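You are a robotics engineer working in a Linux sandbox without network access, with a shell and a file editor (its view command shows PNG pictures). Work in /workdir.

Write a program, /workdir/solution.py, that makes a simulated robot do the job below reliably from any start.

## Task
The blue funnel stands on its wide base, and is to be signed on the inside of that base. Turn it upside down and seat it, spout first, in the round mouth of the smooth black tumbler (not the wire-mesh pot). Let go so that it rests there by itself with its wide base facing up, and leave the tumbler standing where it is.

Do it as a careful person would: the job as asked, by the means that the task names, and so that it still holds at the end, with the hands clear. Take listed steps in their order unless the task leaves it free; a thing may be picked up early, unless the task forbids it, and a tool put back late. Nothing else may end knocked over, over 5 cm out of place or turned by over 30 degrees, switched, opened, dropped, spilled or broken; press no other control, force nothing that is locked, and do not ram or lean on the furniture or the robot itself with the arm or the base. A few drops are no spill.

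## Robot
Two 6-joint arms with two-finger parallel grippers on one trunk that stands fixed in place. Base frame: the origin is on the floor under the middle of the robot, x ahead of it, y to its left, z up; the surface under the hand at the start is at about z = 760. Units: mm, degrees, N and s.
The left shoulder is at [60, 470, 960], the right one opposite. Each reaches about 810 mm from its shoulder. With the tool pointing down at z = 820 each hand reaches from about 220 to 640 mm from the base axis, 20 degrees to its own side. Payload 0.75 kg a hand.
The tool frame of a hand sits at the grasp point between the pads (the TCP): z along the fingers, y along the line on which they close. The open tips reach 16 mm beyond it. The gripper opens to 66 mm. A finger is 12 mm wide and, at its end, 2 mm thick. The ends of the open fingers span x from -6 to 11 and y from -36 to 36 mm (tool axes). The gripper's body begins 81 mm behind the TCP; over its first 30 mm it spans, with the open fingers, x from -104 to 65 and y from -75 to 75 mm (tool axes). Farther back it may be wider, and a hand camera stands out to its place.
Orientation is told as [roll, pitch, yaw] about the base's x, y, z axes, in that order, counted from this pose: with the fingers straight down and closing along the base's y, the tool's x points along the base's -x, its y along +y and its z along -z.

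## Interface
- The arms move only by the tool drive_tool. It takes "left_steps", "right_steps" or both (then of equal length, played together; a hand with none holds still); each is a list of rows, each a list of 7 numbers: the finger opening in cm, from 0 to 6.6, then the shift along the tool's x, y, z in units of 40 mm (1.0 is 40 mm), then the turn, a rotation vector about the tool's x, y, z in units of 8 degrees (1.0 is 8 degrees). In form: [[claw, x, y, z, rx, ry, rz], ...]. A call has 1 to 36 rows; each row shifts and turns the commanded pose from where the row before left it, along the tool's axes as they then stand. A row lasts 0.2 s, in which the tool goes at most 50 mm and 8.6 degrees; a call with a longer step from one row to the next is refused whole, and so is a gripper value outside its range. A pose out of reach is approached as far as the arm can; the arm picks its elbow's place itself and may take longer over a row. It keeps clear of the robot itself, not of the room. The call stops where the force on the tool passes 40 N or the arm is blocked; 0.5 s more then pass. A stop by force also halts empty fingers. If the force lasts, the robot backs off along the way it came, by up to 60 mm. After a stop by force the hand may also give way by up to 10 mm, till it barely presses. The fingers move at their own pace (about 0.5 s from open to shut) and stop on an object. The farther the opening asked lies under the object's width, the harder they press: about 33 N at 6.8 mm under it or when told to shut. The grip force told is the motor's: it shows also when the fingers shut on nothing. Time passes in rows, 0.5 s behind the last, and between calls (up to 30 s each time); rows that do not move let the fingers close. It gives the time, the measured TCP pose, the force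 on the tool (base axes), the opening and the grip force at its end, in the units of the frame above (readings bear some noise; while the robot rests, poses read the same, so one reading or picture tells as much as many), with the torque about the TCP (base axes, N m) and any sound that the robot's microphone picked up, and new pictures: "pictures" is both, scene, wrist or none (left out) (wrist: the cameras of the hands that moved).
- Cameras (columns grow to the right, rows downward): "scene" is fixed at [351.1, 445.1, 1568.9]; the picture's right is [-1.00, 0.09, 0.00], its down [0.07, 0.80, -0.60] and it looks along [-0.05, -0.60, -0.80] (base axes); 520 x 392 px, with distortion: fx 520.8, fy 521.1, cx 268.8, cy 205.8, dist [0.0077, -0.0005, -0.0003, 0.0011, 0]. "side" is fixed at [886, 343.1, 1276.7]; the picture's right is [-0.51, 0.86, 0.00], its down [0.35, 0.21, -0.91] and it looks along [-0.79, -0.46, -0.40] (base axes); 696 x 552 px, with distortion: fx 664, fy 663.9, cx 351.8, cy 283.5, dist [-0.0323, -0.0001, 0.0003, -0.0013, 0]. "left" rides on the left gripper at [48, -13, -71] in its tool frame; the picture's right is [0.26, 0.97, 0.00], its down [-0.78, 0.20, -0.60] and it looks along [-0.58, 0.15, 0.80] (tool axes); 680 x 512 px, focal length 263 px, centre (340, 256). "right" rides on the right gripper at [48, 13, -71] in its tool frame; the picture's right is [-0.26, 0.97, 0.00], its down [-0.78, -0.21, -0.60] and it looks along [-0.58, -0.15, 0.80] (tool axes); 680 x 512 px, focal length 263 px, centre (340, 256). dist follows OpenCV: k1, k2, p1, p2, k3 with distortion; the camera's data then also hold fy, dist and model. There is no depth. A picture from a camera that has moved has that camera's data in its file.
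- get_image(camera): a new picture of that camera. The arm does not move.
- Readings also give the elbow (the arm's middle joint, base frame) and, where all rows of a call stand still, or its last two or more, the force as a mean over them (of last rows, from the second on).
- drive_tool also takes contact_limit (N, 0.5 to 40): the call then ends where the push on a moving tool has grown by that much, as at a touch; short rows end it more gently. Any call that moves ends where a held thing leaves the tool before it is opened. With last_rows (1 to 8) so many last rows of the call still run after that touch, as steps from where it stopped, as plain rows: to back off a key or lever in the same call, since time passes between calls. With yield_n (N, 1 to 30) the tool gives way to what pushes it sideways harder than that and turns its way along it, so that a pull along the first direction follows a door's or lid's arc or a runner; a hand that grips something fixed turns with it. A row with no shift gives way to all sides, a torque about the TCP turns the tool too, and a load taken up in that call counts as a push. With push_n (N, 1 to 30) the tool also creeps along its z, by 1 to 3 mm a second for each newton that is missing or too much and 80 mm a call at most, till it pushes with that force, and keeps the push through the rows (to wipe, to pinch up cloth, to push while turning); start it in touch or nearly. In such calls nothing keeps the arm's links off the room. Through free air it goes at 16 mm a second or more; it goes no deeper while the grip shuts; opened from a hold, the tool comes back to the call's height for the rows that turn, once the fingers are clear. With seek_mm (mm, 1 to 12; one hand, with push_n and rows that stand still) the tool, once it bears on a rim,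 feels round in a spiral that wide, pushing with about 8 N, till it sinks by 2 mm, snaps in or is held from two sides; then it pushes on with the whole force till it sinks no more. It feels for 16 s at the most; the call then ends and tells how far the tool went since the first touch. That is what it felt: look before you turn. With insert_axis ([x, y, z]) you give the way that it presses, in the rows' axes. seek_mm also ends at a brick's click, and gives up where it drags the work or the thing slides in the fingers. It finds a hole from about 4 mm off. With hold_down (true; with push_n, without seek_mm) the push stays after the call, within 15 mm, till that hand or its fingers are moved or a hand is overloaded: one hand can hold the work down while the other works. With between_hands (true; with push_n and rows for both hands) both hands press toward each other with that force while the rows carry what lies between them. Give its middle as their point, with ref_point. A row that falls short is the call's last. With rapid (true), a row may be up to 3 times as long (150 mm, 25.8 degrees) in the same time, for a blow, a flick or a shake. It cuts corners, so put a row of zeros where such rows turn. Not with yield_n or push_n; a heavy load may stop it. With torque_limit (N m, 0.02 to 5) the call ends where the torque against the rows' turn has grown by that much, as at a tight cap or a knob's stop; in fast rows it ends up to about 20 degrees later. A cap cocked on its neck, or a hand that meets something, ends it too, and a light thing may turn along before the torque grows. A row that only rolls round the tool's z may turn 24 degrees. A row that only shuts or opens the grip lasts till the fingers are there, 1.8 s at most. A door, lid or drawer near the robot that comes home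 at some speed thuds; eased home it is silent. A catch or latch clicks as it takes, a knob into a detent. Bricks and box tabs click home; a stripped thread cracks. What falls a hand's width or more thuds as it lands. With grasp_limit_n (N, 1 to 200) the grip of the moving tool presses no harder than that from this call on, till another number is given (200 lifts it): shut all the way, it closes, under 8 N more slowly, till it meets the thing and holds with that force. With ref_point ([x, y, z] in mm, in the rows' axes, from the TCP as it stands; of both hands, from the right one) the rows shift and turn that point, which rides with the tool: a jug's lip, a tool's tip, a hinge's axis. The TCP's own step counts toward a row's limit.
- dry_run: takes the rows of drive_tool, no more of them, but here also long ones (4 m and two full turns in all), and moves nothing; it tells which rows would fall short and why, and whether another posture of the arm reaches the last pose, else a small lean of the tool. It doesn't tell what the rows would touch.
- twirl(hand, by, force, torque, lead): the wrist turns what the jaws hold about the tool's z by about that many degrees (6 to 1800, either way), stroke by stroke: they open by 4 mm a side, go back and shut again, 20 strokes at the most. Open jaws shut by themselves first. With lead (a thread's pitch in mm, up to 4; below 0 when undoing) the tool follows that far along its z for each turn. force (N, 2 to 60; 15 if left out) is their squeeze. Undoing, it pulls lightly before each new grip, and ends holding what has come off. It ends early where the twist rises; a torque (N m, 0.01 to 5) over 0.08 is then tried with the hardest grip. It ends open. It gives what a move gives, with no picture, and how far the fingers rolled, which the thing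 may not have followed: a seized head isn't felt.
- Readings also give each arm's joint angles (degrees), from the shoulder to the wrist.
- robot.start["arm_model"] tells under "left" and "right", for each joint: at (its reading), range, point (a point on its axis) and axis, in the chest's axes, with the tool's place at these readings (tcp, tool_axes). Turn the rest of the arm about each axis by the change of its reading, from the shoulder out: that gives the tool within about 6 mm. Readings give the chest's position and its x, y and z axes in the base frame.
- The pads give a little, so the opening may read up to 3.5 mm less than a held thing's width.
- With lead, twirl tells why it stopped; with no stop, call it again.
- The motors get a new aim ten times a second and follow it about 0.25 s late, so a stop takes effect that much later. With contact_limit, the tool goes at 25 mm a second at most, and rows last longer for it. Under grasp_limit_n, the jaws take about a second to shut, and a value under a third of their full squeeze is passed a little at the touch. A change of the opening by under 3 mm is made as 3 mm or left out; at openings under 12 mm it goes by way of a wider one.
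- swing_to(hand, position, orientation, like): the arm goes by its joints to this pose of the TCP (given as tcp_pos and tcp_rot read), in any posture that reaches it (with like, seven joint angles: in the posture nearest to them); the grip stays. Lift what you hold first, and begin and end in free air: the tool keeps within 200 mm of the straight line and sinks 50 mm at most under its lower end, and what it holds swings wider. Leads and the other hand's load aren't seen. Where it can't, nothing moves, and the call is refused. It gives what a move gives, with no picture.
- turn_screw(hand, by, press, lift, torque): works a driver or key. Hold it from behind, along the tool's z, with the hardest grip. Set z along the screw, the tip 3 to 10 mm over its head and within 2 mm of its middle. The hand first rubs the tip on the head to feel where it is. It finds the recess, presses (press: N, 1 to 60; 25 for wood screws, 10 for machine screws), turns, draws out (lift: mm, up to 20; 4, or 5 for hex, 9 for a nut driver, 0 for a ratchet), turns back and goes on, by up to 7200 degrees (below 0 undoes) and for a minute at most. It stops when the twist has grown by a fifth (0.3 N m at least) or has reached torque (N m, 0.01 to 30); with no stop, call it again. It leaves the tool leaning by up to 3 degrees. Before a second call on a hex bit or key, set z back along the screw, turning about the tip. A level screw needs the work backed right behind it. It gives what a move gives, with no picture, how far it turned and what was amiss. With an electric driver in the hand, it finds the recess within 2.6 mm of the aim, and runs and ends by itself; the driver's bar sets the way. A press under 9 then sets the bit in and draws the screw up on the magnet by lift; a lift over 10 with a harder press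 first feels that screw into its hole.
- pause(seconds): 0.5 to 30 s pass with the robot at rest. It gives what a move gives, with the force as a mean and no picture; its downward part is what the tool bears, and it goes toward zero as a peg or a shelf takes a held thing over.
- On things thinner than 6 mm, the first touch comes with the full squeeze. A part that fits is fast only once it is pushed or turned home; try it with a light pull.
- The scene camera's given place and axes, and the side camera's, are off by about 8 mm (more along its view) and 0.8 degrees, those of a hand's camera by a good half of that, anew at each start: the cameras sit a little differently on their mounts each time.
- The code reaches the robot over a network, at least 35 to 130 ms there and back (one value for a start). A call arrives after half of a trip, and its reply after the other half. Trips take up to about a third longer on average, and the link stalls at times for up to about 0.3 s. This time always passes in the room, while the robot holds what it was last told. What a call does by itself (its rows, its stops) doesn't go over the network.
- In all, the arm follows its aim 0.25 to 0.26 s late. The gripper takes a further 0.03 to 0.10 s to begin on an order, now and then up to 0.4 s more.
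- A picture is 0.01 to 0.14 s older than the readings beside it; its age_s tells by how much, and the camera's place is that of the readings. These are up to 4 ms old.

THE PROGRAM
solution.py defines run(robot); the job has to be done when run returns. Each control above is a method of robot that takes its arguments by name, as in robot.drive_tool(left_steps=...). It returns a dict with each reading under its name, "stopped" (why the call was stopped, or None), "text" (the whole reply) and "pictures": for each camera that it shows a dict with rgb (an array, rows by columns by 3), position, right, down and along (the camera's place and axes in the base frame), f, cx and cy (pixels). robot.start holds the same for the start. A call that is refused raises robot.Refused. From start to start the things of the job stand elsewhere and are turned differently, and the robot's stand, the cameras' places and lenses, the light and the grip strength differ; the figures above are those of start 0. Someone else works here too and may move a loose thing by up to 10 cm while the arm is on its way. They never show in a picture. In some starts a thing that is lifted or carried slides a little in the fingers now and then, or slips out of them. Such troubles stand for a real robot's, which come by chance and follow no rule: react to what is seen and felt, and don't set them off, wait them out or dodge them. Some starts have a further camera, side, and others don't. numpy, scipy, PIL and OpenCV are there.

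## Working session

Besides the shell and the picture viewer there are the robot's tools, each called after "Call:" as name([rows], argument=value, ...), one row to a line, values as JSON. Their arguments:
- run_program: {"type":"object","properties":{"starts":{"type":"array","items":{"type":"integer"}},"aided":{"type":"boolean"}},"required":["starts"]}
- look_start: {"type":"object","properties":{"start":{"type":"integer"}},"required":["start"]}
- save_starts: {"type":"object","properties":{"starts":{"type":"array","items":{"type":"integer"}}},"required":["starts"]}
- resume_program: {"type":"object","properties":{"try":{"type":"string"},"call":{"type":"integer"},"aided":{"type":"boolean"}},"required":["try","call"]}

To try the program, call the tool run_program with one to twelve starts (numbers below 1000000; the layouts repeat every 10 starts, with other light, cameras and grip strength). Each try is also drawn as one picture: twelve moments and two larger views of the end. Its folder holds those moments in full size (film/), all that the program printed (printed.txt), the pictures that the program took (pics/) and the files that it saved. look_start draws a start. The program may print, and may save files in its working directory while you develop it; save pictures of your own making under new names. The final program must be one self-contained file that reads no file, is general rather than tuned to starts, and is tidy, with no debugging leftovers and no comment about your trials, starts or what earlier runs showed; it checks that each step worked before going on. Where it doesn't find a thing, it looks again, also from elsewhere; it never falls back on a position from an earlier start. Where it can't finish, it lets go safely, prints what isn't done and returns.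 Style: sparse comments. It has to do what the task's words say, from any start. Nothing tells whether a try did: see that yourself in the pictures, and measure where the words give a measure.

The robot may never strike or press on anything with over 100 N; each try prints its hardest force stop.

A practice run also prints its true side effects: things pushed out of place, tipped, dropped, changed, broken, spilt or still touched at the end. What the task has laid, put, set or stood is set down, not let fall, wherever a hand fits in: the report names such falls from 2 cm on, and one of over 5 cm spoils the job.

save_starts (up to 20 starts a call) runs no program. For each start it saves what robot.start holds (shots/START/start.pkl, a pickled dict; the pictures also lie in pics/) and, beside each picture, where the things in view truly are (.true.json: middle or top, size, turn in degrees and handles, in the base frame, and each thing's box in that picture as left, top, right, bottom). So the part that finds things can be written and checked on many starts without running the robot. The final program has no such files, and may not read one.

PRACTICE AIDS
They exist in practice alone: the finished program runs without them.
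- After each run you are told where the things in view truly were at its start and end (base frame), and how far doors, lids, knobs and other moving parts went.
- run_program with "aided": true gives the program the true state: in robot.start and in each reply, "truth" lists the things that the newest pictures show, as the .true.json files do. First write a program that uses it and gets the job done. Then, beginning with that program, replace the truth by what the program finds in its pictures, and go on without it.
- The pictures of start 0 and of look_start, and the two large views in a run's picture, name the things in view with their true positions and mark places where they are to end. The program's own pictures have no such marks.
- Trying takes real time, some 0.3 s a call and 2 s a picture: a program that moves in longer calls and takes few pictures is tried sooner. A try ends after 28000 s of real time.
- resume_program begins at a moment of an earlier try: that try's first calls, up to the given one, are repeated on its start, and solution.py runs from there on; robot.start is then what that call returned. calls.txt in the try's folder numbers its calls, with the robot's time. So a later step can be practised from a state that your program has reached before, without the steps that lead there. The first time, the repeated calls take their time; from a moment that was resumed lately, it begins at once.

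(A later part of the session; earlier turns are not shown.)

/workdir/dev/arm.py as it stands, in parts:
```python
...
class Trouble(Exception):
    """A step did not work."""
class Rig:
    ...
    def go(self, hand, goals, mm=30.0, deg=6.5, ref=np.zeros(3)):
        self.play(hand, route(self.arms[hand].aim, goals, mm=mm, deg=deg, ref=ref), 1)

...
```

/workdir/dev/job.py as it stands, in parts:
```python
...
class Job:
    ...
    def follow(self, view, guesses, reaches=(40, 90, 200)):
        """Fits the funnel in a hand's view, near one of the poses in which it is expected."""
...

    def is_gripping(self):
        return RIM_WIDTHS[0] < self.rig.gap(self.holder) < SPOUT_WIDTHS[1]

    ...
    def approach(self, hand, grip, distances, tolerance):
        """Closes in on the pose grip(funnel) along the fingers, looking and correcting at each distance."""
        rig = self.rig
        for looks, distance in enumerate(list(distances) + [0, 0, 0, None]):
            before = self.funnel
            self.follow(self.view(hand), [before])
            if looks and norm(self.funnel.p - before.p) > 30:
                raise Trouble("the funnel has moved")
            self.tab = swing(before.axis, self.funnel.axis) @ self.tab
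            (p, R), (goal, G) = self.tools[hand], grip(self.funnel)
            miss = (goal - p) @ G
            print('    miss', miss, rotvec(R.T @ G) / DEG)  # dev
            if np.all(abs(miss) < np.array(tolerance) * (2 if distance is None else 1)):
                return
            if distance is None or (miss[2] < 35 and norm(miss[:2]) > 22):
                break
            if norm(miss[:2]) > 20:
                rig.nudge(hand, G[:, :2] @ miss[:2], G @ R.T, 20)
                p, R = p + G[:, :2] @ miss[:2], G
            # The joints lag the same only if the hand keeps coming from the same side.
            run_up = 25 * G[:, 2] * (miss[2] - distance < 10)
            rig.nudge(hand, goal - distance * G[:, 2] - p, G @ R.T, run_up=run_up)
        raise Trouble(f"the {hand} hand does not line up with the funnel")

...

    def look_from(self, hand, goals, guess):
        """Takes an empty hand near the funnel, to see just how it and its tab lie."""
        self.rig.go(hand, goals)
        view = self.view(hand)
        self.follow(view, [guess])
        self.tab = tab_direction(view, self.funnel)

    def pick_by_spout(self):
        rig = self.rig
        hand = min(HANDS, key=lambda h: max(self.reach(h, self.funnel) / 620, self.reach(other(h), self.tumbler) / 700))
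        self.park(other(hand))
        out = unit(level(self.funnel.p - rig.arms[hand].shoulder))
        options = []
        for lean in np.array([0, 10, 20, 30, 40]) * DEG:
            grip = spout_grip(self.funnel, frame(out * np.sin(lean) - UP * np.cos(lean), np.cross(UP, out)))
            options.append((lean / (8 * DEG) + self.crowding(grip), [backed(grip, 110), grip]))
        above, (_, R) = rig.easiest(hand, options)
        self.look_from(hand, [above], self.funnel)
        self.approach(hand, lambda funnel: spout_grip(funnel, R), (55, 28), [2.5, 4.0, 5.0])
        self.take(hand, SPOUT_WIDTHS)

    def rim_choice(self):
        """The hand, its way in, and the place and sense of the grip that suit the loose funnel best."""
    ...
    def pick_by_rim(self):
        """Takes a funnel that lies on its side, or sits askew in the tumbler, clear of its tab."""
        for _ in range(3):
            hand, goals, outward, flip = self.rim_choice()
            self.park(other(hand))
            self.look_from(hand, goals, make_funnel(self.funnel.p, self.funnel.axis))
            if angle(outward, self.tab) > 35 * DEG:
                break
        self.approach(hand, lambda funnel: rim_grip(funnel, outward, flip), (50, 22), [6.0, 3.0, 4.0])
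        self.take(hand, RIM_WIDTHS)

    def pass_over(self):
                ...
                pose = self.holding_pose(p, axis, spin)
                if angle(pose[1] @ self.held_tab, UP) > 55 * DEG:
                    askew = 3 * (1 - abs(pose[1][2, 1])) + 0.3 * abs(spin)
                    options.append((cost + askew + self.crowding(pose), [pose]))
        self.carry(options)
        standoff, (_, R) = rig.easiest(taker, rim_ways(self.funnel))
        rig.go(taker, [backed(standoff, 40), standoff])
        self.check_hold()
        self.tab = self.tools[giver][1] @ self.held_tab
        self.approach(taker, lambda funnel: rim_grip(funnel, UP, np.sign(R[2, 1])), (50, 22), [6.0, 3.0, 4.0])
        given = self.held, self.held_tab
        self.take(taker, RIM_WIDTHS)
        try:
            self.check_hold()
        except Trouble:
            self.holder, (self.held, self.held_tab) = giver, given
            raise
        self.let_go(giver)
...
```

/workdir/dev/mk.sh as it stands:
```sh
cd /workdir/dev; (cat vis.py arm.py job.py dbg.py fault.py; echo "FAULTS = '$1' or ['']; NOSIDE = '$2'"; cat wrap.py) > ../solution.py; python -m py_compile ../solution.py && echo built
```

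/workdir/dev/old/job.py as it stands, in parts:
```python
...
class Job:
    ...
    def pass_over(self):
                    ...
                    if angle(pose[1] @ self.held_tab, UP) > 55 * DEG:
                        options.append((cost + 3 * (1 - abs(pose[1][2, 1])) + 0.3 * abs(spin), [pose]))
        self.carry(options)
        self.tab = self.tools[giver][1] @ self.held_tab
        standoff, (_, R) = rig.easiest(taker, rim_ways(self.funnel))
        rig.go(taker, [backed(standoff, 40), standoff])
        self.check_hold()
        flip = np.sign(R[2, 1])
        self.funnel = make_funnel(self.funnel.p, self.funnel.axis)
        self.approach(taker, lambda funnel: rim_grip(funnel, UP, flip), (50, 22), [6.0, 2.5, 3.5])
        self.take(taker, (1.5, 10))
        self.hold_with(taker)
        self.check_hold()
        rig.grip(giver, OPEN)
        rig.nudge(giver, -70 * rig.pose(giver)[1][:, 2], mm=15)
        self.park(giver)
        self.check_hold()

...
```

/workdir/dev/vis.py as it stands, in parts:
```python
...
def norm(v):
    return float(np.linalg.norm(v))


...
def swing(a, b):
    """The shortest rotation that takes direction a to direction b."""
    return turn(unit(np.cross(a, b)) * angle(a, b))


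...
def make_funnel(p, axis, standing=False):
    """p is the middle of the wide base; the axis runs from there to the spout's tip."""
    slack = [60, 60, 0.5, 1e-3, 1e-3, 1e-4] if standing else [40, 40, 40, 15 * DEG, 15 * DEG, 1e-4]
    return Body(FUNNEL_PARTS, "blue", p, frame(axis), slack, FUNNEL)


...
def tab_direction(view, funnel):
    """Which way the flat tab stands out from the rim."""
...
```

Call:
run_program(starts=[9054,9043,9023,9000,9037,9064])

```text
start 9054: the program ran to its end; ended at 118 s after 96 calls; force stops 0; side effects: none; picture: runs/020_start9054/film.png
truly, at the start (base frame, mm): funnel middle [366.0, 76.0, 822.0], turned -165.0 degrees; black tumbler middle [430.0, -250.0, 823.0], turned 90.0 degrees; stapler arm middle [585.0, -479.0, 801.0], turned to -0.0 degrees (shut 0.0, open 9.0); stapler middle [585.0, -480.0, 776.0], turned 98.0 degrees; binder clip handle middle [662.0, -389.0, 779.0], turned to -0.0 degrees (shut 0.0, open 42.0); binder clip middle [664.0, -389.0, 767.0], turned 110.0 degrees; spare slat middle [555.0, 70.0, 762.0], turned 91.0 degrees; pencil middle [390.0, 310.0, 764.0], turned 110.0 degrees; binder clip handle middle [705.0, -418.0, 779.0], turned to -0.0 degrees (shut 0.0, open 42.0); binder clip middle [704.0, -416.0, 767.0], turned -170.0 degrees
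truly, at the end (base frame, mm): funnel middle [422.0, -244.0, 863.0], turned 147.0 degrees; black tumbler middle [430.0, -250.0, 823.0], turned 90.0 degrees; pencil middle [390.0, 310.0, 764.0], turned 110.0 degrees; spare slat middle [555.0, 70.0, 762.0], turned 91.0 degrees; stapler arm middle [585.0, -479.0, 801.0], turned to -0.0 degrees (shut 0.0, open 9.0); stapler middle [585.0, -480.0, 776.0], turned 98.0 degrees; scrap board middle [615.0, 70.0, 766.0], turned 88.0 degrees; binder clip handle middle [662.0, -389.0, 779.0], turned to -0.0 degrees (shut 0.0, open 42.0); binder clip middle [664.0, -389.0, 767.0], turned 110.0 degrees
truly, parts that move: stapler arm turns from 0 (shut) to 9 (open) degrees: -0 at the start, -0 to -0 on the way, -0 at the end; binder clip handle turns from 0 (shut) to 42 (open) degrees: -0 at the start, -0 to -0 on the way, -0 at the end; binder clip handle turns from 0 (shut) to 42 (open) degrees: -0 at the start, -0 to -0 on the way, -0 at the end; left glasses arm turns from 0 (shut) to 72 (open) degrees: 0 at the start, 0 to 0 on the way, 0 at the end; binder clip handle turns from 0 (shut) to 42 (open) degrees: -0 at the start, -0 to -0 on the way, -0 at the end
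#37 leftTrouble: out of the left arm's reach
#39 leftTrouble: out of the left arm's reach
#41 leftTrouble: out of the left arm's reach
#43 leftTrouble: out of the left arm's reach
The funnel rests in the tumbler.

start 9043: the program ran to its end; ended at 117 s after 101 calls; force stops 0; side effects: none; picture: runs/020_start9043/film.png
truly, at the start (base frame, mm): funnel middle [402.0, 79.0, 822.0], turned 13.0 degrees; black tumbler middle [480.0, -100.0, 823.0], turned 90.0 degrees
truly, at the end (base frame, mm): funnel middle [486.0, -92.0, 863.0], turned 63.0 degrees; black tumbler middle [480.0, -100.0, 823.0], turned 90.0 degrees; pencil middle [440.0, 460.0, 764.0], turned 110.0 degrees; stapler arm middle [635.0, -329.0, 801.0], turned to -0.0 degrees (shut 0.0, open 9.0); spare slat middle [605.0, 220.0, 762.0], turned 91.0 degrees; stapler middle [635.0, -330.0, 776.0], turned 98.0 degrees; marker pen middle [511.0, 495.0, 769.0], turned -76.0 degrees; scrap board middle [665.0, 220.0, 766.0], turned 88.0 degrees; marker cap middle [499.0, 544.0, 769.0], turned -76.0 degrees; binder clip handle middle [712.0, -239.0, 779.0], turned to -0.0 degrees (shut 0.0, open 42.0)
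truly, parts that move: left glasses arm turns from 0 (shut) to 72 (open) degrees: 0 at the start, 0 to 0 on the way, 0 at the end; stapler arm turns from 0 (shut) to 9 (open) degrees: -0 at the start, -0 to -0 on the way, -0 at the end; binder clip handle turns from 0 (shut) to 42 (open) degrees: -0 at the start, -0 to -0 on the way, -0 at the end; binder clip handle turns from 0 (shut) to 42 (open) degrees: -0 at the start, -0 to -0 on the way, -0 at the end; binder clip handle turns from 0 (shut) to 42 (open) degrees: -0 at the start, -0 to -0 on the way, -0 at the end
#37 leftTrouble: out of the left arm's reach
#39 leftTrouble: out of the left arm's reach
#41 leftTrouble: out of the left arm's reach
#43 leftTrouble: out of the left arm's reach
The funnel rests in the tumbler.

start 9023: the program ran to its end; ended at 115 s after 108 calls; force stops 0; side effects: none; picture: runs/020_start9023/film.png
truly, at the start (base frame, mm): funnel middle [402.0, 79.0, 822.0], turned 13.0 degrees; black tumbler middle [480.0, -100.0, 823.0], turned 90.0 degrees; spare slat middle [605.0, 220.0, 762.0], turned 91.0 degrees; pencil middle [440.0, 460.0, 764.0], turned 110.0 degrees
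truly, at the end (base frame, mm): funnel middle [484.0, -91.0, 863.0], turned 71.0 degrees; black tumbler middle [480.0, -100.0, 823.0], turned 90.0 degrees; pencil middle [440.0, 460.0, 764.0], turned 110.0 degrees; stapler arm middle [635.0, -329.0, 801.0], turned to -0.0 degrees (shut 0.0, open 9.0); spare slat middle [605.0, 220.0, 762.0], turned 91.0 degrees; stapler middle [635.0, -330.0, 776.0], turned 98.0 degrees; marker pen middle [511.0, 495.0, 769.0], turned -76.0 degrees; scrap board middle [665.0, 220.0, 766.0], turned 88.0 degrees; marker cap middle [499.0, 544.0, 769.0], turned -76.0 degrees; binder clip handle middle [712.0, -239.0, 779.0], turned to -0.0 degrees (shut 0.0, open 42.0)
truly, parts that move: stapler arm turns from 0 (shut) to 9 (open) degrees: -0 at the start, -0 to -0 on the way, -0 at the end; binder clip handle turns from 0 (shut) to 42 (open) degrees: -0 at the start, -0 to -0 on the way, -0 at the end; binder clip handle turns from 0 (shut) to 42 (open) degrees: -0 at the start, -0 to -0 on the way, -0 at the end; binder clip handle turns from 0 (shut) to 42 (open) degrees: -0 at the start, -0 to -0 on the way, -0 at the end; left glasses arm turns from 0 (shut) to 72 (open) degrees: 0 at the start, 0 to 0 on the way, 0 at the end
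#37 leftTrouble: out of the left arm's reach
#41 leftTrouble: out of the left arm's reach
#43 leftTrouble: out of the left arm's reach
#45 leftTrouble: out of the left arm's reach
The funnel rests in the tumbler.

start 9000: the program ran to its end; ended at 88 s after 75 calls; force stops 0; side effects: none; picture: runs/020_start9000/film.png
truly, at the start (base frame, mm): funnel middle [421.0, 122.0, 822.0], turned -78.0 degrees; black tumbler middle [430.0, -50.0, 823.0], turned 90.0 degrees; spare slat middle [555.0, 270.0, 762.0], turned 91.0 degrees; scrap board middle [615.0, 270.0, 766.0], turned 88.0 degrees; pencil middle [390.0, 510.0, 764.0], turned 110.0 degrees; bamboo skewer middle [674.0, 260.0, 761.0], turned 90.0 degrees
truly, at the end (base frame, mm): funnel middle [439.0, -53.0, 863.0], turned -11.0 degrees; black tumbler middle [430.0, -50.0, 823.0], turned 90.0 degrees; stapler arm middle [585.0, -278.0, 801.0], turned to -0.0 degrees (shut 0.0, open 9.0); spare slat middle [555.0, 270.0, 762.0], turned 91.0 degrees; stapler middle [585.0, -280.0, 776.0], turned 98.0 degrees; scrap board middle [615.0, 270.0, 766.0], turned 88.0 degrees; glue nozzle cap middle [675.0, -430.0, 896.0], turned -110.0 degrees; pencil middle [390.0, 510.0, 764.0], turned 110.0 degrees; binder clip handle middle [662.0, -189.0, 779.0], turned to -0.0 degrees (shut 0.0, open 42.0); marker pen middle [461.0, 545.0, 769.0], turned -76.0 degrees; binder clip middle [664.0, -188.0, 767.0], turned 110.0 degrees; bamboo skewer middle [674.0, 260.0, 761.0], turned 90.0 degrees; white glue bottle middle [675.0, -430.0, 823.0], turned -110.0 degrees; bamboo skewer middle [689.0, 241.0, 761.0], turned 89.0 degrees
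truly, parts that move: binder clip handle turns from 0 (shut) to 42 (open) degrees: -0 at the start, -0 to -0 on the way, -0 at the end; stapler arm turns from 0 (shut) to 9 (open) degrees: -0 at the start, -0 to -0 on the way, -0 at the end; binder clip handle turns from 0 (shut) to 42 (open) degrees: -0 at the start, -0 to -0 on the way, -0 at the end; binder clip handle turns from 0 (shut) to 42 (open) degrees: -0 at the start, -0 to -0 on the way, -0 at the end; left glasses arm turns from 0 (shut) to 72 (open) degrees: 0 at the start, 0 to 0 on the way, 0 at the end
The funnel rests in the tumbler.

start 9037: the program ran to its end; ended at 118 s after 107 calls; force stops 0; side effects: none; picture: runs/020_start9037/film.png
truly, at the start (base frame, mm): funnel middle [456.0, 152.0, 822.0], turned 104.0 degrees; black tumbler middle [430.0, -50.0, 823.0], turned 90.0 degrees
truly, at the end (base frame, mm): funnel middle [419.0, -52.0, 863.0], turned 177.0 degrees; black tumbler middle [428.0, -54.0, 823.0], turned 92.0 degrees; stapler arm middle [585.0, -278.0, 801.0], turned to -0.0 degrees (shut 0.0, open 9.0); spare slat middle [555.0, 270.0, 762.0], turned 91.0 degrees; stapler middle [585.0, -280.0, 776.0], turned 98.0 degrees; glue nozzle cap middle [675.0, -430.0, 896.0], turned -110.0 degrees; scrap board middle [615.0, 270.0, 766.0], turned 88.0 degrees; pencil middle [390.0, 510.0, 764.0], turned 110.0 degrees; binder clip handle middle [662.0, -189.0, 779.0], turned to -0.0 degrees (shut 0.0, open 42.0); marker pen middle [461.0, 545.0, 769.0], turned -76.0 degrees; binder clip middle [664.0, -188.0, 767.0], turned 110.0 degrees; white glue bottle middle [675.0, -430.0, 823.0], turned -110.0 degrees; bamboo skewer middle [674.0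, 260.0, 761.0], turned 90.0 degrees; binder clip handle middle [705.0, -218.0, 779.0], turned to -0.0 degrees (shut 0.0, open 42.0); bamboo skewer middle [689.0, 241.0, 761.0], turned 89.0 degrees; eraser middle [690.0, -330.0, 766.0], turned 120.0 degrees
truly, parts that move: binder clip handle turns from 0 (shut) to 42 (open) degrees: -0 at the start, -0 to -0 on the way, -0 at the end; binder clip handle turns from 0 (shut) to 42 (open) degrees: -0 at the start, -0 to -0 on the way, -0 at the end; stapler arm turns from 0 (shut) to 9 (open) degrees: -0 at the start, -0 to -0 on the way, -0 at the end; binder clip handle turns from 0 (shut) to 42 (open) degrees: -0 at the start, -0 to -0 on the way, -0 at the end; left glasses arm turns from 0 (shut) to 72 (open) degrees: 0 at the start, 0 to 0 on the way, 0 at the end
#11 rightTrouble: the funnel has moved
The funnel rests in the tumbler.

start 9064: the program ran to its end; ended at 120 s after 98 calls; force stops 0; side effects: none; picture: runs/020_start9064/film.png
truly, at the start (base frame, mm): funnel middle [366.0, 76.0, 822.0], turned -165.0 degrees; black tumbler middle [430.0, -250.0, 823.0], turned 90.0 degrees; spare slat middle [555.0, 70.0, 762.0], turned 91.0 degrees; pencil middle [390.0, 310.0, 764.0], turned 110.0 degrees
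truly, at the end (base frame, mm): funnel middle [422.0, -246.0, 863.0], turned 153.0 degrees; black tumbler middle [430.0, -250.0, 823.0], turned 90.0 degrees; pencil middle [390.0, 310.0, 764.0], turned 110.0 degrees; marker pen middle [461.0, 345.0, 769.0], turned -76.0 degrees; marker cap middle [449.0, 394.0, 769.0], turned -76.0 degrees; sanding block middle [580.0, 330.0, 775.0], turned 105.0 degrees; spare slat middle [555.0, 70.0, 762.0], turned 91.0 degrees; stapler arm middle [585.0, -479.0, 801.0], turned to -0.0 degrees (shut 0.0, open 9.0); stapler middle [585.0, -480.0, 776.0], turned 98.0 degrees; scrap board middle [615.0, 70.0, 766.0], turned 88.0 degrees; binder clip handle middle [662.0, -389.0, 779.0], turned to -0.0 degrees (shut 0.0, open 42.0); binder clip middle [664.0, -389.0, 767.0], turned 110.0 degrees
truly, parts that move: binder clip handle turns from 0 (shut) to 42 (open) degrees: -0 at the start, -0 to -0 on the way, -0 at the end; stapler arm turns from 0 (shut) to 9 (open) degrees: -0 at the start, -0 to -0 on the way, -0 at the end; left glasses arm turns from 0 (shut) to 72 (open) degrees: 0 at the start, 0 to 0 on the way, 0 at the end; binder clip handle turns from 0 (shut) to 42 (open) degrees: -0 at the start, -0 to -0 on the way, -0 at the end; binder clip handle turns from 0 (shut) to 42 (open) degrees: -0 at the start, -0 to -0 on the way, -0 at the end
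#37 leftTrouble: out of the left arm's reach
#41 leftTrouble: out of the left arm's reach
#43 leftTrouble: out of the left arm's reach
#45 leftTrouble: out of the left arm's reach
The funnel rests in the tumbler.
```

```bash
cd /workdir/dev; python room.py '020_*'; cut -c1-170 ../runs/020_start9037/full.txt | head -60
```

```text
020_start9000 [430. -49.] 1mm@#13r[4/4]g66 1mm@#15r[0/8]g66 7mm@#17r[0/2]g17 8mm@#19r[0/9]g17
020_start9023 [ 481. -101.] 35mm@#33r[0/6]g66 35mm@#32r[0/2]g66 38mm@#98r[0/6]g66 38mm@#97r[2/2]g66
020_start9037 [428. -51.] 17mm@#39r[4/4]g66 19mm@#41r[0/9]g66 21mm@#9r[4/4]g66 23mm@#10r[3/7]g66
020_start9043 [ 483. -100.] 26mm@#33r[2/6]g66 30mm@#32r[2/2]g66 36mm@#90r[2/2]g65 36mm@#91r[0/6]g65
020_start9054 [ 429. -253.] 21mm@#33r[6/6]g66 22mm@#34r[0/16]g66 39mm@#85r[2/2]g66 39mm@#86r[0/6]g66
020_start9064 [ 431. -256.] 14mm@#33r[6/6]g66 15mm@#34r[0/18]g66 39mm@#87r[2/2]g66 39mm@#88r[0/6]g66
  #1 scene  #2 right  #3 left  #4 side    found [453.2 147.9 760. ] [-0. -0.  1.] tab [0. 1. 0.] tumbler [432.9 -48.9 760. ]
  #5 t5.2 l n8 p[ 377.  258. 1074.] q[34.  5. 81.  0. 95. 34.] F[-1.  0. -6.] gap 66.0/0.0  
  #6 t8.2 r n12 p[408.  80. 943.] q[58. 38. 65. -0. 37.  0.] F[-12. -16.  -0.] gap 66.0/0.0  
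  #7 right  #8 right    miss [ 53.2 -23.   63.9] [-0.9 -0.4  2. ]
  #9 t9.8 r n4 p[407.  35. 889.] q[54. 34. 81.  7. 26. -6.] F[11. 15. -4.] gap 66.0/0.1  
  #10 t11.7 r n7 p[410.  38. 901.] q[54. 33. 81.  6. 26. -6.] F[-10. -14.   2.] gap 66.0/0.2  
  #11 rightTrouble: the funnel has moved
  #12 t13.0 l n3 p[ 378.  258. 1076.] q[34.  5. 81.  0. 95. 34.] F[ 2. -2. -2.] gap 66.0/0.0  
  #13 t14.8 r n6 p[388.   6. 939.] q[54. 24. 89.  6. 28. -6.] F[11. 15. -4.] gap 66.0/0.0  
  #14 t18.3 r n15 p[ 384. -262. 1070.] q[32.  6. 81.  0. 95. 32.] F[ 2.  1. -8.] gap 66.0/0.0  
  #15 t21.1 l n11 p[ 296.   78. 1038.] q[ 68.  -5. 113. -41.  34.  56.] F[ 1. -3.  6.] gap 66.0/0.2  
  #16 scene  #17 right  #18 left  #19 side  #20 t24.8 l n12 p[ 378.  260. 1082.] q[33.  4. 81.  0. 95. 33.] F[-14.   8. -10.] gap 66.0/0.0  
  #21 t27.8 r n12 p[ 318. -205. 1026.] q[ 44. -23. 132.   9.  24. -11.] F[9. 8. 3.] gap 66.0/0.0  
  #22 scene  #23 right  #24 left  #25 side  #26 t31.9 r n13 p[ 377. -261. 1082.] q[33.  4. 82.  1. 94. 33.] F[-12.  -8.  -9.] gap 66.0/0.1  
  #27 scene  #28 right  #29 left  #30 side    found [420.7  59.9 760. ] [ 0. -0.  1.] tab [-0.3  0.9  0. ] tumbler [433.1 -49.  760. ]
  #31 t34.8 l n3 p[ 379.  260. 1082.] q[33.  4. 80.  0. 95. 33.] F[-6.  3. -2.] gap 66.0/0.2  
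  #32 t37.8 r n12 p[395.  24. 964.] q[56. 37. 55. -0. 68.  0.] F[-12. -19.  -4.] gap 66.0/0.2  
  #33 right  #34 right    miss [  9.1   0.5 107.5] [-3.7  0.3  1. ]
  #35 t40.0 r n7 p[403.  36. 916.] q[55. 42. 56.  5. 62. -2.] F[1. 2. 6.] gap 66.0/0.0  
  #36 right    miss [ 4.6 -1.4 57. ] [0.2 0.  0.2]
  #37 t41.5 r n4 p[408.  39. 887.] q[54. 44. 57.  5. 59. -3.] F[2. 4. 5.] gap 66.0/0.0  
  #38 right    miss [ 0.2  0.2 28.2] [ 0.4 -0.6  0.4]
  #39 t42.9 r n4 p[413.  45. 855.] q[54. 49. 55.  4. 56. -2.] F[-13. -19.   2.] gap 66.0/0.1  
  #40 right    miss [-4.4  0.8 -4.7] [ 0.3 -0.9  0.3]
  #41 t45.4 r n9 p[412.  46. 861.] q[55. 48. 56.  4. 55. -1.] F[-12. -19.   2.] gap 66.0/0.1  
  #42 right    miss [-1.4 -1.2  1.1] [-0.2 -0.3 -1. ]
  #43 t46.9 r n2 p[412.  48. 861.] q[55. 48. 56.  4. 55. -1.] F[-0.  0.  4.] gap 16.5/32.9  
  #44 right  #45 t49.4 r n9 p[398.  26. 987.] q[55. 39. 47.  3. 75. -0.] F[ 1.  1. -9.] gap 16.5/32.8  
  #46 right  #47 t54.5 r n20 p[439. -37. 984.] q[ 38.  24. 108. 129.  45. -32.] F[ 9.  7. -2.] gap 16.5/32.4  
  #48 right  #49 t57.9 l n13 p[ 444.  144. 1075.] q[21. 12. 92. 66. 65. -4.] F[-5.  3.  2.] gap 66.0/0.1  
  #50 right  #51 left    miss [ 39.3  16.6 100. ] [-3.5 -4.5 -2.9]
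  #52 t59.5 l n4 p[ 407.  147. 1048.] q[ 25.   5. 105.  65.  55.  -2.] F[16. -5.  0.] gap 66.0/0.0  
  #53 t61.3 l n6 p[ 405.  108. 1032.] q[ 30.   9. 103.  67.  49.  -2.] F[-13.   8.  -2.] gap 66.0/0.0  
  #54 left    miss [-1.6 -4.5 49.5] [ 0.4 -0.9  0.8]
  #55 t62.8 l n4 p[ 408.   81. 1022.] q[ 34.  12. 101.  69.  45.  -3.] F[-12.  10.  -1.] gap 66.0/0.1  
  #56 left    miss [-1.7  0.2 21.1] [-0.1  0.2 -0.6]
  #57 t64.3 l n4 p[ 413.   63. 1011.] q[35. 15. 99. 69. 44. -3.] F[-12.  10.  -1.] gap 66.0/0.0  
  #58 left    miss [ 1.  -0.5 -0. ] [ 0.   0.1 -0.7]
  #59 t65.8 l n2 p[ 414.   62. 1012.] q[35. 15. 98. 69. 44. -2.] F[-14.  10.  -1.] gap 3.9/33.0  
  #60 left  #61 t67.3 r n2 p[437. -36. 985.] q[ 38.  24. 108. 129.  45. -33.] F[ 8.  5. -4.] gap 66.0/0.0  
  #62 t69.0 r n6 p[ 415. -102.  993.] q[ 32.  15. 121. 125.  50. -33.] F[12. 10. -7.] gap 66.0/0.0  
  #63 t72.8 r n16 p[ 378. -261. 1083.] q[33.  4. 81.  1. 95. 33.] F[-12.  -8.  -8.] gap 66.0/0.0  
  #64 left  #65 t74.7 l n6 p[ 418.   59. 1073.] q[35. 13. 88. 57. 50. 15.] F[-1. -1. -9.] gap 3.9/33.1  
  #66 left  #67 t81.5 l n30 p[ 411.   -1. 1034.] q[  50.   29.   58.   10.   66. -110.] F[-14.  18.  -7.] gap 3.9/32.7  
  #68 left  #69 t84.4 r n11 p[ 331. -187. 1056.] q[ 45. -16. 116.   3.  43.  -5.] F[ 9. 10.  5.] gap 66.0/0.0  
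    reckon [ -1.8   4.4 119.4] axis [  0.9   0.4 -57.3]
  #70 left  #71 scene  #72 right  #73 side    seat [  3.9   4.7 121.9] axis [ -0.3   1.3 -57.3] held [ 3.5 46.  12.5] [  2.1 -48.5  87.4] tumbler [428.3 -51.1 760. ]
  #74 t87.7 l n10 p[409.  -8. 975.] q[  51.   29.   70.   12.   52. -113.] F[ 3. -5.  7.] gap 3.9/33.2  
    reckon [ 1.6 -2.8 64.8] axis [  0.5  -0.6 -57.3]
  #75 left  #76 scene  #77 right  #78 side    seat [ 2.7  1.1 63.8] axis [  0.1  -1.5 -57.3] held [ 3.7 49.  14.8] [  0.8 -49.6  86.8] tumbler [428.6 -54.1 760. ]
  #79 t89.5 l n2 p[405.  -8. 966.] q[  52.   30.   70.   10.   53. -112.] F[-14.  19.  -5.] gap 3.9/33.6  
    reckon [-1.8 -0.5 53.4] axis [ -0.1   0.4 -57.3]
  #80 left  #81 scene  #82 right  #83 side    seat [-0.7 -1.6 53.6] axis [ -0.7   1.  -57.3] held [ 3.8 48.5 14.4] [  0.8 -49.3  87. ] tumbler [426.4 -52.5 760. ]
  #84 t92.0 l n5 p[406. -10. 945.] q[  51.   30.   74.   12.   47. -114.] F[ 3. -4.  6.] gap 3.9/33.3  
    reckon [-0.7 -4.5 34.5] axis [ -0.1  -0.5 -57.3]
  #85 left  #86 scene  #87 right  #88 side    seat [ 0.6 -2.1 33.1] axis [  0.1  -0.5 -57.3] held [ 3.7 48.1 13.8] [  1.  -49.4  87. ] tumbler [425.7 -52.8 760. ]
  #89 t93.7 l n2 p[406.  -8. 939.] q[  51.   30.   75.   12.   46. -114.] F[ 4. -5.  6.] gap 3.9/32.6  
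    reckon [-0.  -1.3 27.8] axis [  0.1  -0.2 -57.3]
  #90 left  #91 scene  #92 right  #93 side    seat [ 0.5  0.1 27.2] axis [  0.5  -0.1 -57.3] held [ 3.9 47.7 14.1] [  1.2 -47.8  87.8] tumbler [426.6 -52.9 760. ]
  #94 t95.9 l n3 p[404.  -7. 924.] q[  51.   31.   76.   12.   45. -115.] F[ 3. -5.  6.] gap 3.9/33.3  
```

```bash
cd /workdir/dev; python - <<'EOF'
s=open('job.py').read()
old=s[s.index("    def look_from(self, hand, goals, guess):"):s.index("    def pick_by_spout(self):")]
s=s.replace(old,'''    def look_from(self, hand, goals):
        """Takes an empty hand near the funnel, to see just how it and its tab lie."""
        self.rig.go(hand, goals)
        view = self.track(hand, 60)
        self.tab = tab_direction(view, self.funnel)

''')
s=s.replace("self.look_from(hand, [above], self.funnel)","self.look_from(hand, [above])")
s=s.replace('''            self.look_from(hand, goals, make_funnel(self.funnel.p, self.funnel.axis))
''','''            self.look_from(hand, goals)
''')
s=s.replace('''        for _ in range(3):
            hand, goals, outward, flip = self.rim_choice()
''','''        self.funnel = make_funnel(self.funnel.p, self.funnel.axis)
        for _ in range(3):
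            hand, goals, outward, flip = self.rim_choice()
''')
s=s.replace('''        for looks, distance in enumerate(list(distances) + [0, 0, 0, None]):
            before = self.funnel
            self.follow(self.view(hand), [before])
            if looks and norm(self.funnel.p - before.p) > 30:
                raise Trouble("the funnel has moved")
            self.tab = swing(before.axis, self.funnel.axis) @ self.tab
''','''        for distance in (*distances, 0, 0, 0, None):
            self.track(hand, 30)
''')
s=s.replace('''    def is_gripping(self):
''','''    def track(self, hand, drift):
        """Sees the funnel anew from a hand, where it should lie within drift of its last place. Gives the view."""
        view, before = self.view(hand), self.funnel
        self.follow(view, [before])
        if norm(self.funnel.p - before.p) > drift:
            raise Trouble("the funnel has moved")
        return view

    def is_gripping(self):
''')
s=s.replace('''        self.tab = self.tools[giver][1] @ self.held_tab
''','''        self.track(taker, 120)
''')
open('job.py','w').write(s)
EOF
diff old/job_ctx3.py job.py; sh mk.sh
```

```text
126a127,134
>     def track(self, hand, drift):
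>         """Sees the funnel anew from a hand, where it should lie within drift of its last place. Gives the view."""
>         view, before = self.view(hand), self.funnel
>         self.follow(view, [before])
>         if norm(self.funnel.p - before.p) > drift:
>             raise Trouble("the funnel has moved")
>         return view
> 
220,225c228,229
<         for looks, distance in enumerate(list(distances) + [0, 0, 0, None]):
<             before = self.funnel
<             self.follow(self.view(hand), [before])
<             if looks and norm(self.funnel.p - before.p) > 30:
<                 raise Trouble("the funnel has moved")
<             self.tab = swing(before.axis, self.funnel.axis) @ self.tab
---
>         for distance in (*distances, 0, 0, 0, None):
>             self.track(hand, 30)
294,295c298,300
<         """A cost for bringing the hand close to the tumbler."""
<         P, (radius, height) = HAND_BULK @ pose[1].T + pose[0] - self.tumbler.p, TUMBLER[1]
---
>         """A cost for bringing the hand close to the tumbler, in this pose or on its way to it."""
>         P = np.vstack([HAND_BULK @ R.T + p for p, R in (pose, backed(pose, 70))]) - self.tumbler.p
>         radius, height = TUMBLER[1]
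298a304,309
>     def look_from(self, hand, goals):
>         """Takes an empty hand near the funnel, to see just how it and its tab lie."""
>         self.rig.go(hand, goals)
>         view = self.track(hand, 60)
>         self.tab = tab_direction(view, self.funnel)
> 
309,312c320
<         rig.go(hand, [above])
<         view = self.view(hand)
<         self.follow(view, [self.funnel])
<         self.tab = tab_direction(view, self.funnel)
---
>         self.look_from(hand, [above])
316,318c324,326
<     def pick_by_rim(self):
<         """Takes a funnel that lies on its side, or sits askew in the tumbler."""
<         rig, funnel = self.rig, self.funnel
---
>     def rim_choice(self):
>         """The hand, its way in, and the place and sense of the grip that suit the loose funnel best."""
>         funnel, options = self.funnel, []
320d327
<         options = []
327,329c334,336
<                 cost += max(self.crowding(grip), self.crowding(backed(grip, 50))) + rig.strain(hand, goals)
<                 options.append((cost, hand, goals, outward, flip))
<         cost, hand, goals, outward, flip = min(options, key=lambda option: option[0], default=[OUT_OF_REACH] * 5)
---
>                 cost += self.crowding(grip) + self.rig.strain(hand, goals)
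>                 options.append((cost, hand, goals[:2], outward, flip))
>         cost, *choice = min(options, key=lambda option: option[0], default=[OUT_OF_REACH])
332,334c339,349
<         self.park(other(hand))
<         rig.go(hand, goals[:2])
<         self.funnel = make_funnel(funnel.p, funnel.axis)
---
>         return choice
> 
>     def pick_by_rim(self):
>         """Takes a funnel that lies on its side, or sits askew in the tumbler, clear of its tab."""
>         self.funnel = make_funnel(self.funnel.p, self.funnel.axis)
>         for _ in range(3):
>             hand, goals, outward, flip = self.rim_choice()
>             self.park(other(hand))
>             self.look_from(hand, goals)
>             if angle(outward, self.tab) > 35 * DEG:
>                 break
357c372,373
<                     options.append((cost + 3 * (1 - abs(pose[1][2, 1])) + 0.3 * abs(spin), [pose]))
---
>                     askew = 3 * (1 - abs(pose[1][2, 1])) + 0.3 * abs(spin)
>                     options.append((cost + askew + self.crowding(pose), [pose]))
362c378
<         self.tab = self.tools[giver][1] @ self.held_tab
---
>         self.track(taker, 120)
built
```

Call:
run_program(starts=[10000,10011,10022,10033,10044,10055,10066,10077,10088,10099])

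```text
start 10000: the program ran to its end; ended at 84 s after 75 calls; force stops 0; side effects: none; picture: runs/021_start10000/film.png
truly, at the start (base frame, mm): funnel middle [421.0, 122.0, 822.0], turned -78.0 degrees; black tumbler middle [430.0, -50.0, 823.0], turned 90.0 degrees; spare slat middle [555.0, 270.0, 762.0], turned 91.0 degrees; scrap board middle [615.0, 270.0, 766.0], turned 88.0 degrees
truly, at the end (base frame, mm): funnel middle [420.0, -52.0, 863.0], turned -169.0 degrees; black tumbler middle [430.0, -50.0, 823.0], turned 90.0 degrees; stapler arm middle [585.0, -278.0, 801.0], turned to -0.0 degrees (shut 0.0, open 9.0); spare slat middle [555.0, 270.0, 762.0], turned 91.0 degrees; stapler middle [585.0, -280.0, 776.0], turned 98.0 degrees; scrap board middle [615.0, 270.0, 766.0], turned 88.0 degrees; glue nozzle cap middle [675.0, -430.0, 896.0], turned -110.0 degrees; pencil middle [390.0, 510.0, 764.0], turned 110.0 degrees; binder clip handle middle [662.0, -189.0, 779.0], turned to -0.0 degrees (shut 0.0, open 42.0); marker pen middle [461.0, 545.0, 769.0], turned -76.0 degrees; bamboo skewer middle [674.0, 260.0, 761.0], turned 90.0 degrees; white glue bottle middle [675.0, -430.0, 823.0], turned -110.0 degrees; bamboo skewer middle [689.0, 241.0, 761.0], turned 89.0 degrees
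truly, parts that move: stapler arm turns from 0 (shut) to 9 (open) degrees: -0 at the start, -0 to -0 on the way, -0 at the end; binder clip handle turns from 0 (shut) to 42 (open) degrees: -0 at the start, -0 to -0 on the way, -0 at the end; binder clip handle turns from 0 (shut) to 42 (open) degrees: -0 at the start, -0 to -0 on the way, -0 at the end; binder clip handle turns from 0 (shut) to 42 (open) degrees: -0 at the start, -0 to -0 on the way, -0 at the end; left glasses arm turns from 0 (shut) to 72 (open) degrees: 0 at the start, 0 to 0 on the way, 0 at the end
The funnel rests in the tumbler.

start 10011: the program ran to its end; ended at 108 s after 89 calls; force stops 0; side effects: none; picture: runs/021_start10011/film.png
truly, at the start (base frame, mm): funnel middle [471.0, 205.0, 822.0], turned -75.0 degrees; black tumbler middle [480.0, -100.0, 823.0], turned 90.0 degrees
truly, at the end (base frame, mm): funnel middle [470.0, -99.0, 863.0], turned -175.0 degrees; black tumbler middle [480.0, -100.0, 823.0], turned 90.0 degrees; stapler arm middle [635.0, -329.0, 801.0], turned to -0.0 degrees (shut 0.0, open 9.0); spare slat middle [605.0, 220.0, 762.0], turned 91.0 degrees; stapler middle [635.0, -330.0, 776.0], turned 98.0 degrees; scrap board middle [665.0, 220.0, 766.0], turned 88.0 degrees; binder clip handle middle [712.0, -239.0, 779.0], turned to -0.0 degrees (shut 0.0, open 42.0)
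truly, parts that move: stapler arm turns from 0 (shut) to 9 (open) degrees: -0 at the start, -0 to -0 on the way, -0 at the end; binder clip handle turns from 0 (shut) to 42 (open) degrees: -0 at the start, -0 to -0 on the way, -0 at the end; binder clip handle turns from 0 (shut) to 42 (open) degrees: -0 at the start, -0 to -0 on the way, -0 at the end; binder clip handle turns from 0 (shut) to 42 (open) degrees: -0 at the start, -0 to -0 on the way, -0 at the end; left glasses arm turns from 0 (shut) to 72 (open) degrees: 0 at the start, 0 to 0 on the way, 0 at the end
#10 leftTrouble: the funnel has moved
The funnel rests in the tumbler.

start 10022: the program ran to its end; ended at 86 s after 75 calls; force stops 0; side effects: none; picture: runs/021_start10022/film.png
truly, at the start (base frame, mm): funnel middle [473.0, 220.0, 822.0], turned 114.0 degrees; black tumbler middle [480.0, -50.0, 823.0], turned 90.0 degrees; spare slat middle [605.0, 270.0, 762.0], turned 91.0 degrees; pencil middle [440.0, 510.0, 764.0], turned 110.0 degrees; scrap board middle [665.0, 270.0, 766.0], turned 88.0 degrees
truly, at the end (base frame, mm): funnel middle [486.0, -46.0, 863.0], turned 18.0 degrees; black tumbler middle [480.0, -50.0, 823.0], turned 90.0 degrees; stapler arm middle [635.0, -279.0, 801.0], turned to -0.0 degrees (shut 0.0, open 9.0); spare slat middle [605.0, 270.0, 762.0], turned 91.0 degrees; stapler middle [635.0, -280.0, 776.0], turned 98.0 degrees; pencil middle [440.0, 510.0, 764.0], turned 110.0 degrees; scrap board middle [665.0, 270.0, 766.0], turned 88.0 degrees; glue nozzle cap middle [725.0, -430.0, 896.0], turned -110.0 degrees; marker pen middle [511.0, 545.0, 769.0], turned -76.0 degrees
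truly, parts that move: stapler arm turns from 0 (shut) to 9 (open) degrees: -0 at the start, -0 to -0 on the way, -0 at the end; binder clip handle turns from 0 (shut) to 42 (open) degrees: -0 at the start, -0 to -0 on the way, -0 at the end; left glasses arm turns from 0 (shut) to 72 (open) degrees: 0 at the start, 0 to 0 on the way, 0 at the end
The funnel rests in the tumbler.

start 10033: the program ran to its end; ended at 100 s after 86 calls; force stops 0; side effects: none; picture: runs/021_start10033/film.png
truly, at the start (base frame, mm): funnel middle [402.0, 79.0, 822.0], turned 13.0 degrees; black tumbler middle [480.0, -100.0, 823.0], turned 90.0 degrees
truly, at the end (base frame, mm): funnel middle [475.0, -94.0, 863.0], turned 135.0 degrees; black tumbler middle [480.0, -100.0, 823.0], turned 90.0 degrees; pencil middle [440.0, 460.0, 764.0], turned 110.0 degrees; stapler arm middle [635.0, -329.0, 801.0], turned to -0.0 degrees (shut 0.0, open 9.0); spare slat middle [605.0, 220.0, 762.0], turned 91.0 degrees; stapler middle [635.0, -330.0, 776.0], turned 98.0 degrees; marker pen middle [511.0, 495.0, 769.0], turned -76.0 degrees; scrap board middle [665.0, 220.0, 766.0], turned 88.0 degrees
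truly, parts that move: stapler arm turns from 0 (shut) to 9 (open) degrees: -0 at the start, -0 to -0 on the way, -0 at the end; binder clip handle turns from 0 (shut) to 42 (open) degrees: -0 at the start, -0 to -0 on the way, -0 at the end; left glasses arm turns from 0 (shut) to 72 (open) degrees: 0 at the start, 0 to 0 on the way, 0 at the end
#10 leftTrouble: the funnel has moved
The funnel rests in the tumbler.

start 10044: the program ran to its end; ended at 85 s after 75 calls; force stops 0; side effects: none; picture: runs/021_start10044/film.png
truly, at the start (base frame, mm): funnel middle [366.0, 76.0, 822.0], turned -165.0 degrees; black tumbler middle [430.0, -250.0, 823.0], turned 90.0 degrees; pencil middle [390.0, 310.0, 764.0], turned 110.0 degrees; spare slat middle [555.0, 70.0, 762.0], turned 91.0 degrees; marker pen middle [461.0, 345.0, 769.0], turned -76.0 degrees
truly, at the end (base frame, mm): funnel middle [432.0, -260.0, 863.0], turned -67.0 degrees; black tumbler middle [430.0, -250.0, 823.0], turned 90.0 degrees; pencil middle [390.0, 310.0, 764.0], turned 110.0 degrees; marker pen middle [461.0, 345.0, 769.0], turned -76.0 degrees; marker cap middle [449.0, 394.0, 769.0], turned -76.0 degrees; sanding block middle [580.0, 330.0, 775.0], turned 105.0 degrees; spare slat middle [555.0, 70.0, 762.0], turned 91.0 degrees; stapler arm middle [585.0, -479.0, 801.0], turned to -0.0 degrees (shut 0.0, open 9.0); scrap board middle [615.0, 70.0, 766.0], turned 88.0 degrees; stapler middle [585.0, -480.0, 776.0], turned 98.0 degrees; binder clip handle middle [662.0, -389.0, 779.0], turned to -0.0 degrees (shut 0.0, open 42.0); binder clip middle [664.0, -389.0, 767.0], turned 110.0 degrees
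truly, parts that move: stapler arm turns from 0 (shut) to 9 (open) degrees: -0 at the start, -0 to -0 on the way, -0 at the end; binder clip handle turns from 0 (shut) to 42 (open) degrees: -0 at the start, -0 to -0 on the way, -0 at the end; left glasses arm turns from 0 (shut) to 72 (open) degrees: 0 at the start, 0 to 0 on the way, 0 at the end
The funnel rests in the tumbler.

start 10055: the program ran to its end; ended at 108 s after 91 calls; force stops 0; side effects: none; picture: runs/021_start10055/film.png
truly, at the start (base frame, mm): funnel middle [520.0, 190.0, 822.0], turned 71.0 degrees; black tumbler middle [530.0, -50.0, 823.0], turned 90.0 degrees
truly, at the end (base frame, mm): funnel middle [540.0, -43.0, 864.0], turned 43.0 degrees; black tumbler middle [530.0, -50.0, 823.0], turned 90.0 degrees; stapler arm middle [685.0, -278.0, 801.0], turned to -0.0 degrees (shut 0.0, open 9.0); pencil middle [490.0, 510.0, 764.0], turned 110.0 degrees; spare slat middle [655.0, 270.0, 762.0], turned 91.0 degrees; stapler middle [685.0, -280.0, 776.0], turned 98.0 degrees
truly, parts that move: stapler arm turns from 0 (shut) to 9 (open) degrees: -0 at the start, -0 to -0 on the way, -0 at the end; binder clip handle turns from 0 (shut) to 42 (open) degrees: -0 at the start, -0 to -0 on the way, -0 at the end; left glasses arm turns from 0 (shut) to 72 (open) degrees: 0 at the start, 0 to 0 on the way, 0 at the end
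#11 leftTrouble: the funnel has moved
The funnel rests in the tumbler.

start 10066: the program ran to its end; ended at 106 s after 89 calls; force stops 0; side effects: none; picture: runs/021_start10066/film.png
truly, at the start (base frame, mm): funnel middle [329.0, 170.0, 822.0], turned -122.0 degrees; black tumbler middle [430.0, 0.0, 823.0], turned 90.0 degrees; spare slat middle [555.0, 320.0, 762.0], turned 91.0 degrees; scrap board middle [615.0, 320.0, 766.0], turned 88.0 degrees; pencil middle [390.0, 560.0, 764.0], turned 110.0 degrees; marker pen middle [461.0, 595.0, 769.0], turned -76.0 degrees; bamboo skewer middle [674.0, 309.0, 761.0], turned 90.0 degrees; bamboo skewer middle [689.0, 291.0, 761.0], turned 89.0 degrees; stapler arm middle [585.0, -229.0, 801.0], turned to -0.0 degrees (shut 0.0, open 9.0); bamboo skewer middle [704.0, 292.0, 761.0], turned 89.0 degrees
truly, at the end (base frame, mm): funnel middle [420.0, 0.0, 863.0], turned -179.0 degrees; black tumbler middle [430.0, 0.0, 823.0], turned 90.0 degrees; stapler arm middle [585.0, -229.0, 801.0], turned to -0.0 degrees (shut 0.0, open 9.0); spare slat middle [555.0, 320.0, 762.0], turned 91.0 degrees; glue nozzle cap middle [675.0, -380.0, 896.0], turned -110.0 degrees; stapler middle [585.0, -230.0, 776.0], turned 98.0 degrees; scrap board middle [615.0, 320.0, 766.0], turned 88.0 degrees; white glue bottle middle [675.0, -380.0, 823.0], turned -110.0 degrees; bone folder middle [555.0, -465.0, 763.0], turned 96.0 degrees; glue stick cap middle [635.0, -500.0, 842.0], turned -70.0 degrees; binder clip handle middle [662.0, -139.0, 779.0], turned to -0.0 degrees (shut 0.0, open 42.0); pencil middle [390.0, 560.0, 764.0], turned 110.0 degrees; bamboo skewer middle [674.0, 309.0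, 761.0], turned 90.0 degrees; binder clip middle [664.0, -139.0, 767.0], turned 110.0 degrees; eraser middle [690.0, -280.0, 766.0], turned 120.0 degrees; bamboo skewer middle [689.0, 291.0, 761.0], turned 89.0 degrees
truly, parts that move: stapler arm turns from 0 (shut) to 9 (open) degrees: -0 at the start, -0 to -0 on the way, -0 at the end; binder clip handle turns from 0 (shut) to 42 (open) degrees: -0 at the start, -0 to -0 on the way, -0 at the end; binder clip handle turns from 0 (shut) to 42 (open) degrees: -0 at the start, -0 to -0 on the way, -0 at the end; binder clip handle turns from 0 (shut) to 42 (open) degrees: -0 at the start, -0 to -0 on the way, -0 at the end; left glasses arm turns from 0 (shut) to 72 (open) degrees: 0 at the start, 0 to 0 on the way, 0 at the end
#10 leftTrouble: the funnel has moved
The funnel rests in the tumbler.

start 10077: the program ran to its end; ended at 101 s after 91 calls; force stops 0; side effects: none; picture: runs/021_start10077/film.png
truly, at the start (base frame, mm): funnel middle [456.0, 152.0, 822.0], turned 104.0 degrees; black tumbler middle [430.0, -50.0, 823.0], turned 90.0 degrees; spare slat middle [555.0, 270.0, 762.0], turned 91.0 degrees; stapler arm middle [585.0, -279.0, 801.0], turned to -0.0 degrees (shut 0.0, open 9.0)
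truly, at the end (base frame, mm): funnel middle [435.0, -46.0, 863.0], turned 38.0 degrees; black tumbler middle [430.0, -50.0, 823.0], turned 90.0 degrees; stapler arm middle [585.0, -279.0, 801.0], turned to -0.0 degrees (shut 0.0, open 9.0); spare slat middle [555.0, 270.0, 762.0], turned 91.0 degrees; stapler middle [585.0, -280.0, 776.0], turned 98.0 degrees; glue nozzle cap middle [675.0, -430.0, 896.0], turned -110.0 degrees; scrap board middle [615.0, 270.0, 766.0], turned 88.0 degrees; pencil middle [390.0, 510.0, 764.0], turned 110.0 degrees; binder clip handle middle [662.0, -189.0, 779.0], turned to -0.0 degrees (shut 0.0, open 42.0); binder clip middle [664.0, -189.0, 767.0], turned 110.0 degrees; white glue bottle middle [675.0, -430.0, 823.0], turned -110.0 degrees; bamboo skewer middle [674.0, 259.0, 761.0], turned 90.0 degrees; binder clip handle middle [705.0, -218.0, 779.0], turned to -0.0 degrees (shut 0.0, open 42.0); bamboo skewer middle [689.0, 241.0, 761.0], turned 89.0 degrees; eraser middle [690.0, -330.0, 766.0], turned 120.0 degrees; bone folder middle [555.0, -515.0, 763.0], turned 96.0 degrees
truly, parts that move: stapler arm turns from 0 (shut) to 9 (open) degrees: -0 at the start, -0 to -0 on the way, -0 at the end; binder clip handle turns from 0 (shut) to 42 (open) degrees: -0 at the start, -0 to -0 on the way, -0 at the end; binder clip handle turns from 0 (shut) to 42 (open) degrees: -0 at the start, -0 to -0 on the way, -0 at the end; binder clip handle turns from 0 (shut) to 42 (open) degrees: -0 at the start, -0 to -0 on the way, -0 at the end; left glasses arm turns from 0 (shut) to 72 (open) degrees: 0 at the start, 0 to 0 on the way, 0 at the end
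#10 leftTrouble: the funnel has moved
The funnel rests in the tumbler.

start 10088: the program ran to its end; ended at 87 s after 79 calls; force stops 0; side effects: none; picture: runs/021_start10088/film.png
truly, at the start (base frame, mm): funnel middle [505.0, 210.0, 822.0], turned -97.0 degrees; black tumbler middle [530.0, -50.0, 823.0], turned 90.0 degrees
truly, at the end (base frame, mm): funnel middle [538.0, -53.0, 863.0], turned -13.0 degrees; black tumbler middle [530.0, -50.0, 823.0], turned 90.0 degrees; stapler arm middle [685.0, -279.0, 801.0], turned to -0.0 degrees (shut 0.0, open 9.0); pencil middle [490.0, 510.0, 764.0], turned 110.0 degrees; spare slat middle [655.0, 270.0, 762.0], turned 91.0 degrees; stapler middle [685.0, -280.0, 776.0], turned 98.0 degrees
truly, parts that move: stapler arm turns from 0 (shut) to 9 (open) degrees: -0 at the start, -0 to -0 on the way, -0 at the end; binder clip handle turns from 0 (shut) to 42 (open) degrees: -0 at the start, -0 to -0 on the way, -0 at the end; binder clip handle turns from 0 (shut) to 42 (open) degrees: -0 at the start, -0 to -0 on the way, -0 at the end; left glasses arm turns from 0 (shut) to 72 (open) degrees: 0 at the start, 0 to 0 on the way, 0 at the end
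The funnel rests in the tumbler.

start 10099: the program ran to its end; ended at 96 s after 70 calls; force stops 0; side effects: none; picture: runs/021_start10099/film.png
truly, at the start (base frame, mm): funnel middle [416.0, 91.0, 822.0], turned 85.0 degrees; black tumbler middle [530.0, -50.0, 823.0], turned 90.0 degrees
truly, at the end (base frame, mm): funnel middle [532.0, -40.0, 863.0], turned 61.0 degrees; black tumbler middle [530.0, -50.0, 823.0], turned 90.0 degrees; stapler arm middle [685.0, -278.0, 801.0], turned to -0.0 degrees (shut 0.0, open 9.0); spare slat middle [655.0, 270.0, 762.0], turned 91.0 degrees; stapler middle [685.0, -280.0, 776.0], turned 98.0 degrees
truly, parts that move: stapler arm turns from 0 (shut) to 9 (open) degrees: -0 at the start, -0 to -0 on the way, -0 at the end; binder clip handle turns from 0 (shut) to 42 (open) degrees: -0 at the start, -0 to -0 on the way, -0 at the end; left glasses arm turns from 0 (shut) to 72 (open) degrees: 0 at the start, 0 to 0 on the way, 0 at the end
The funnel rests in the tumbler.
```

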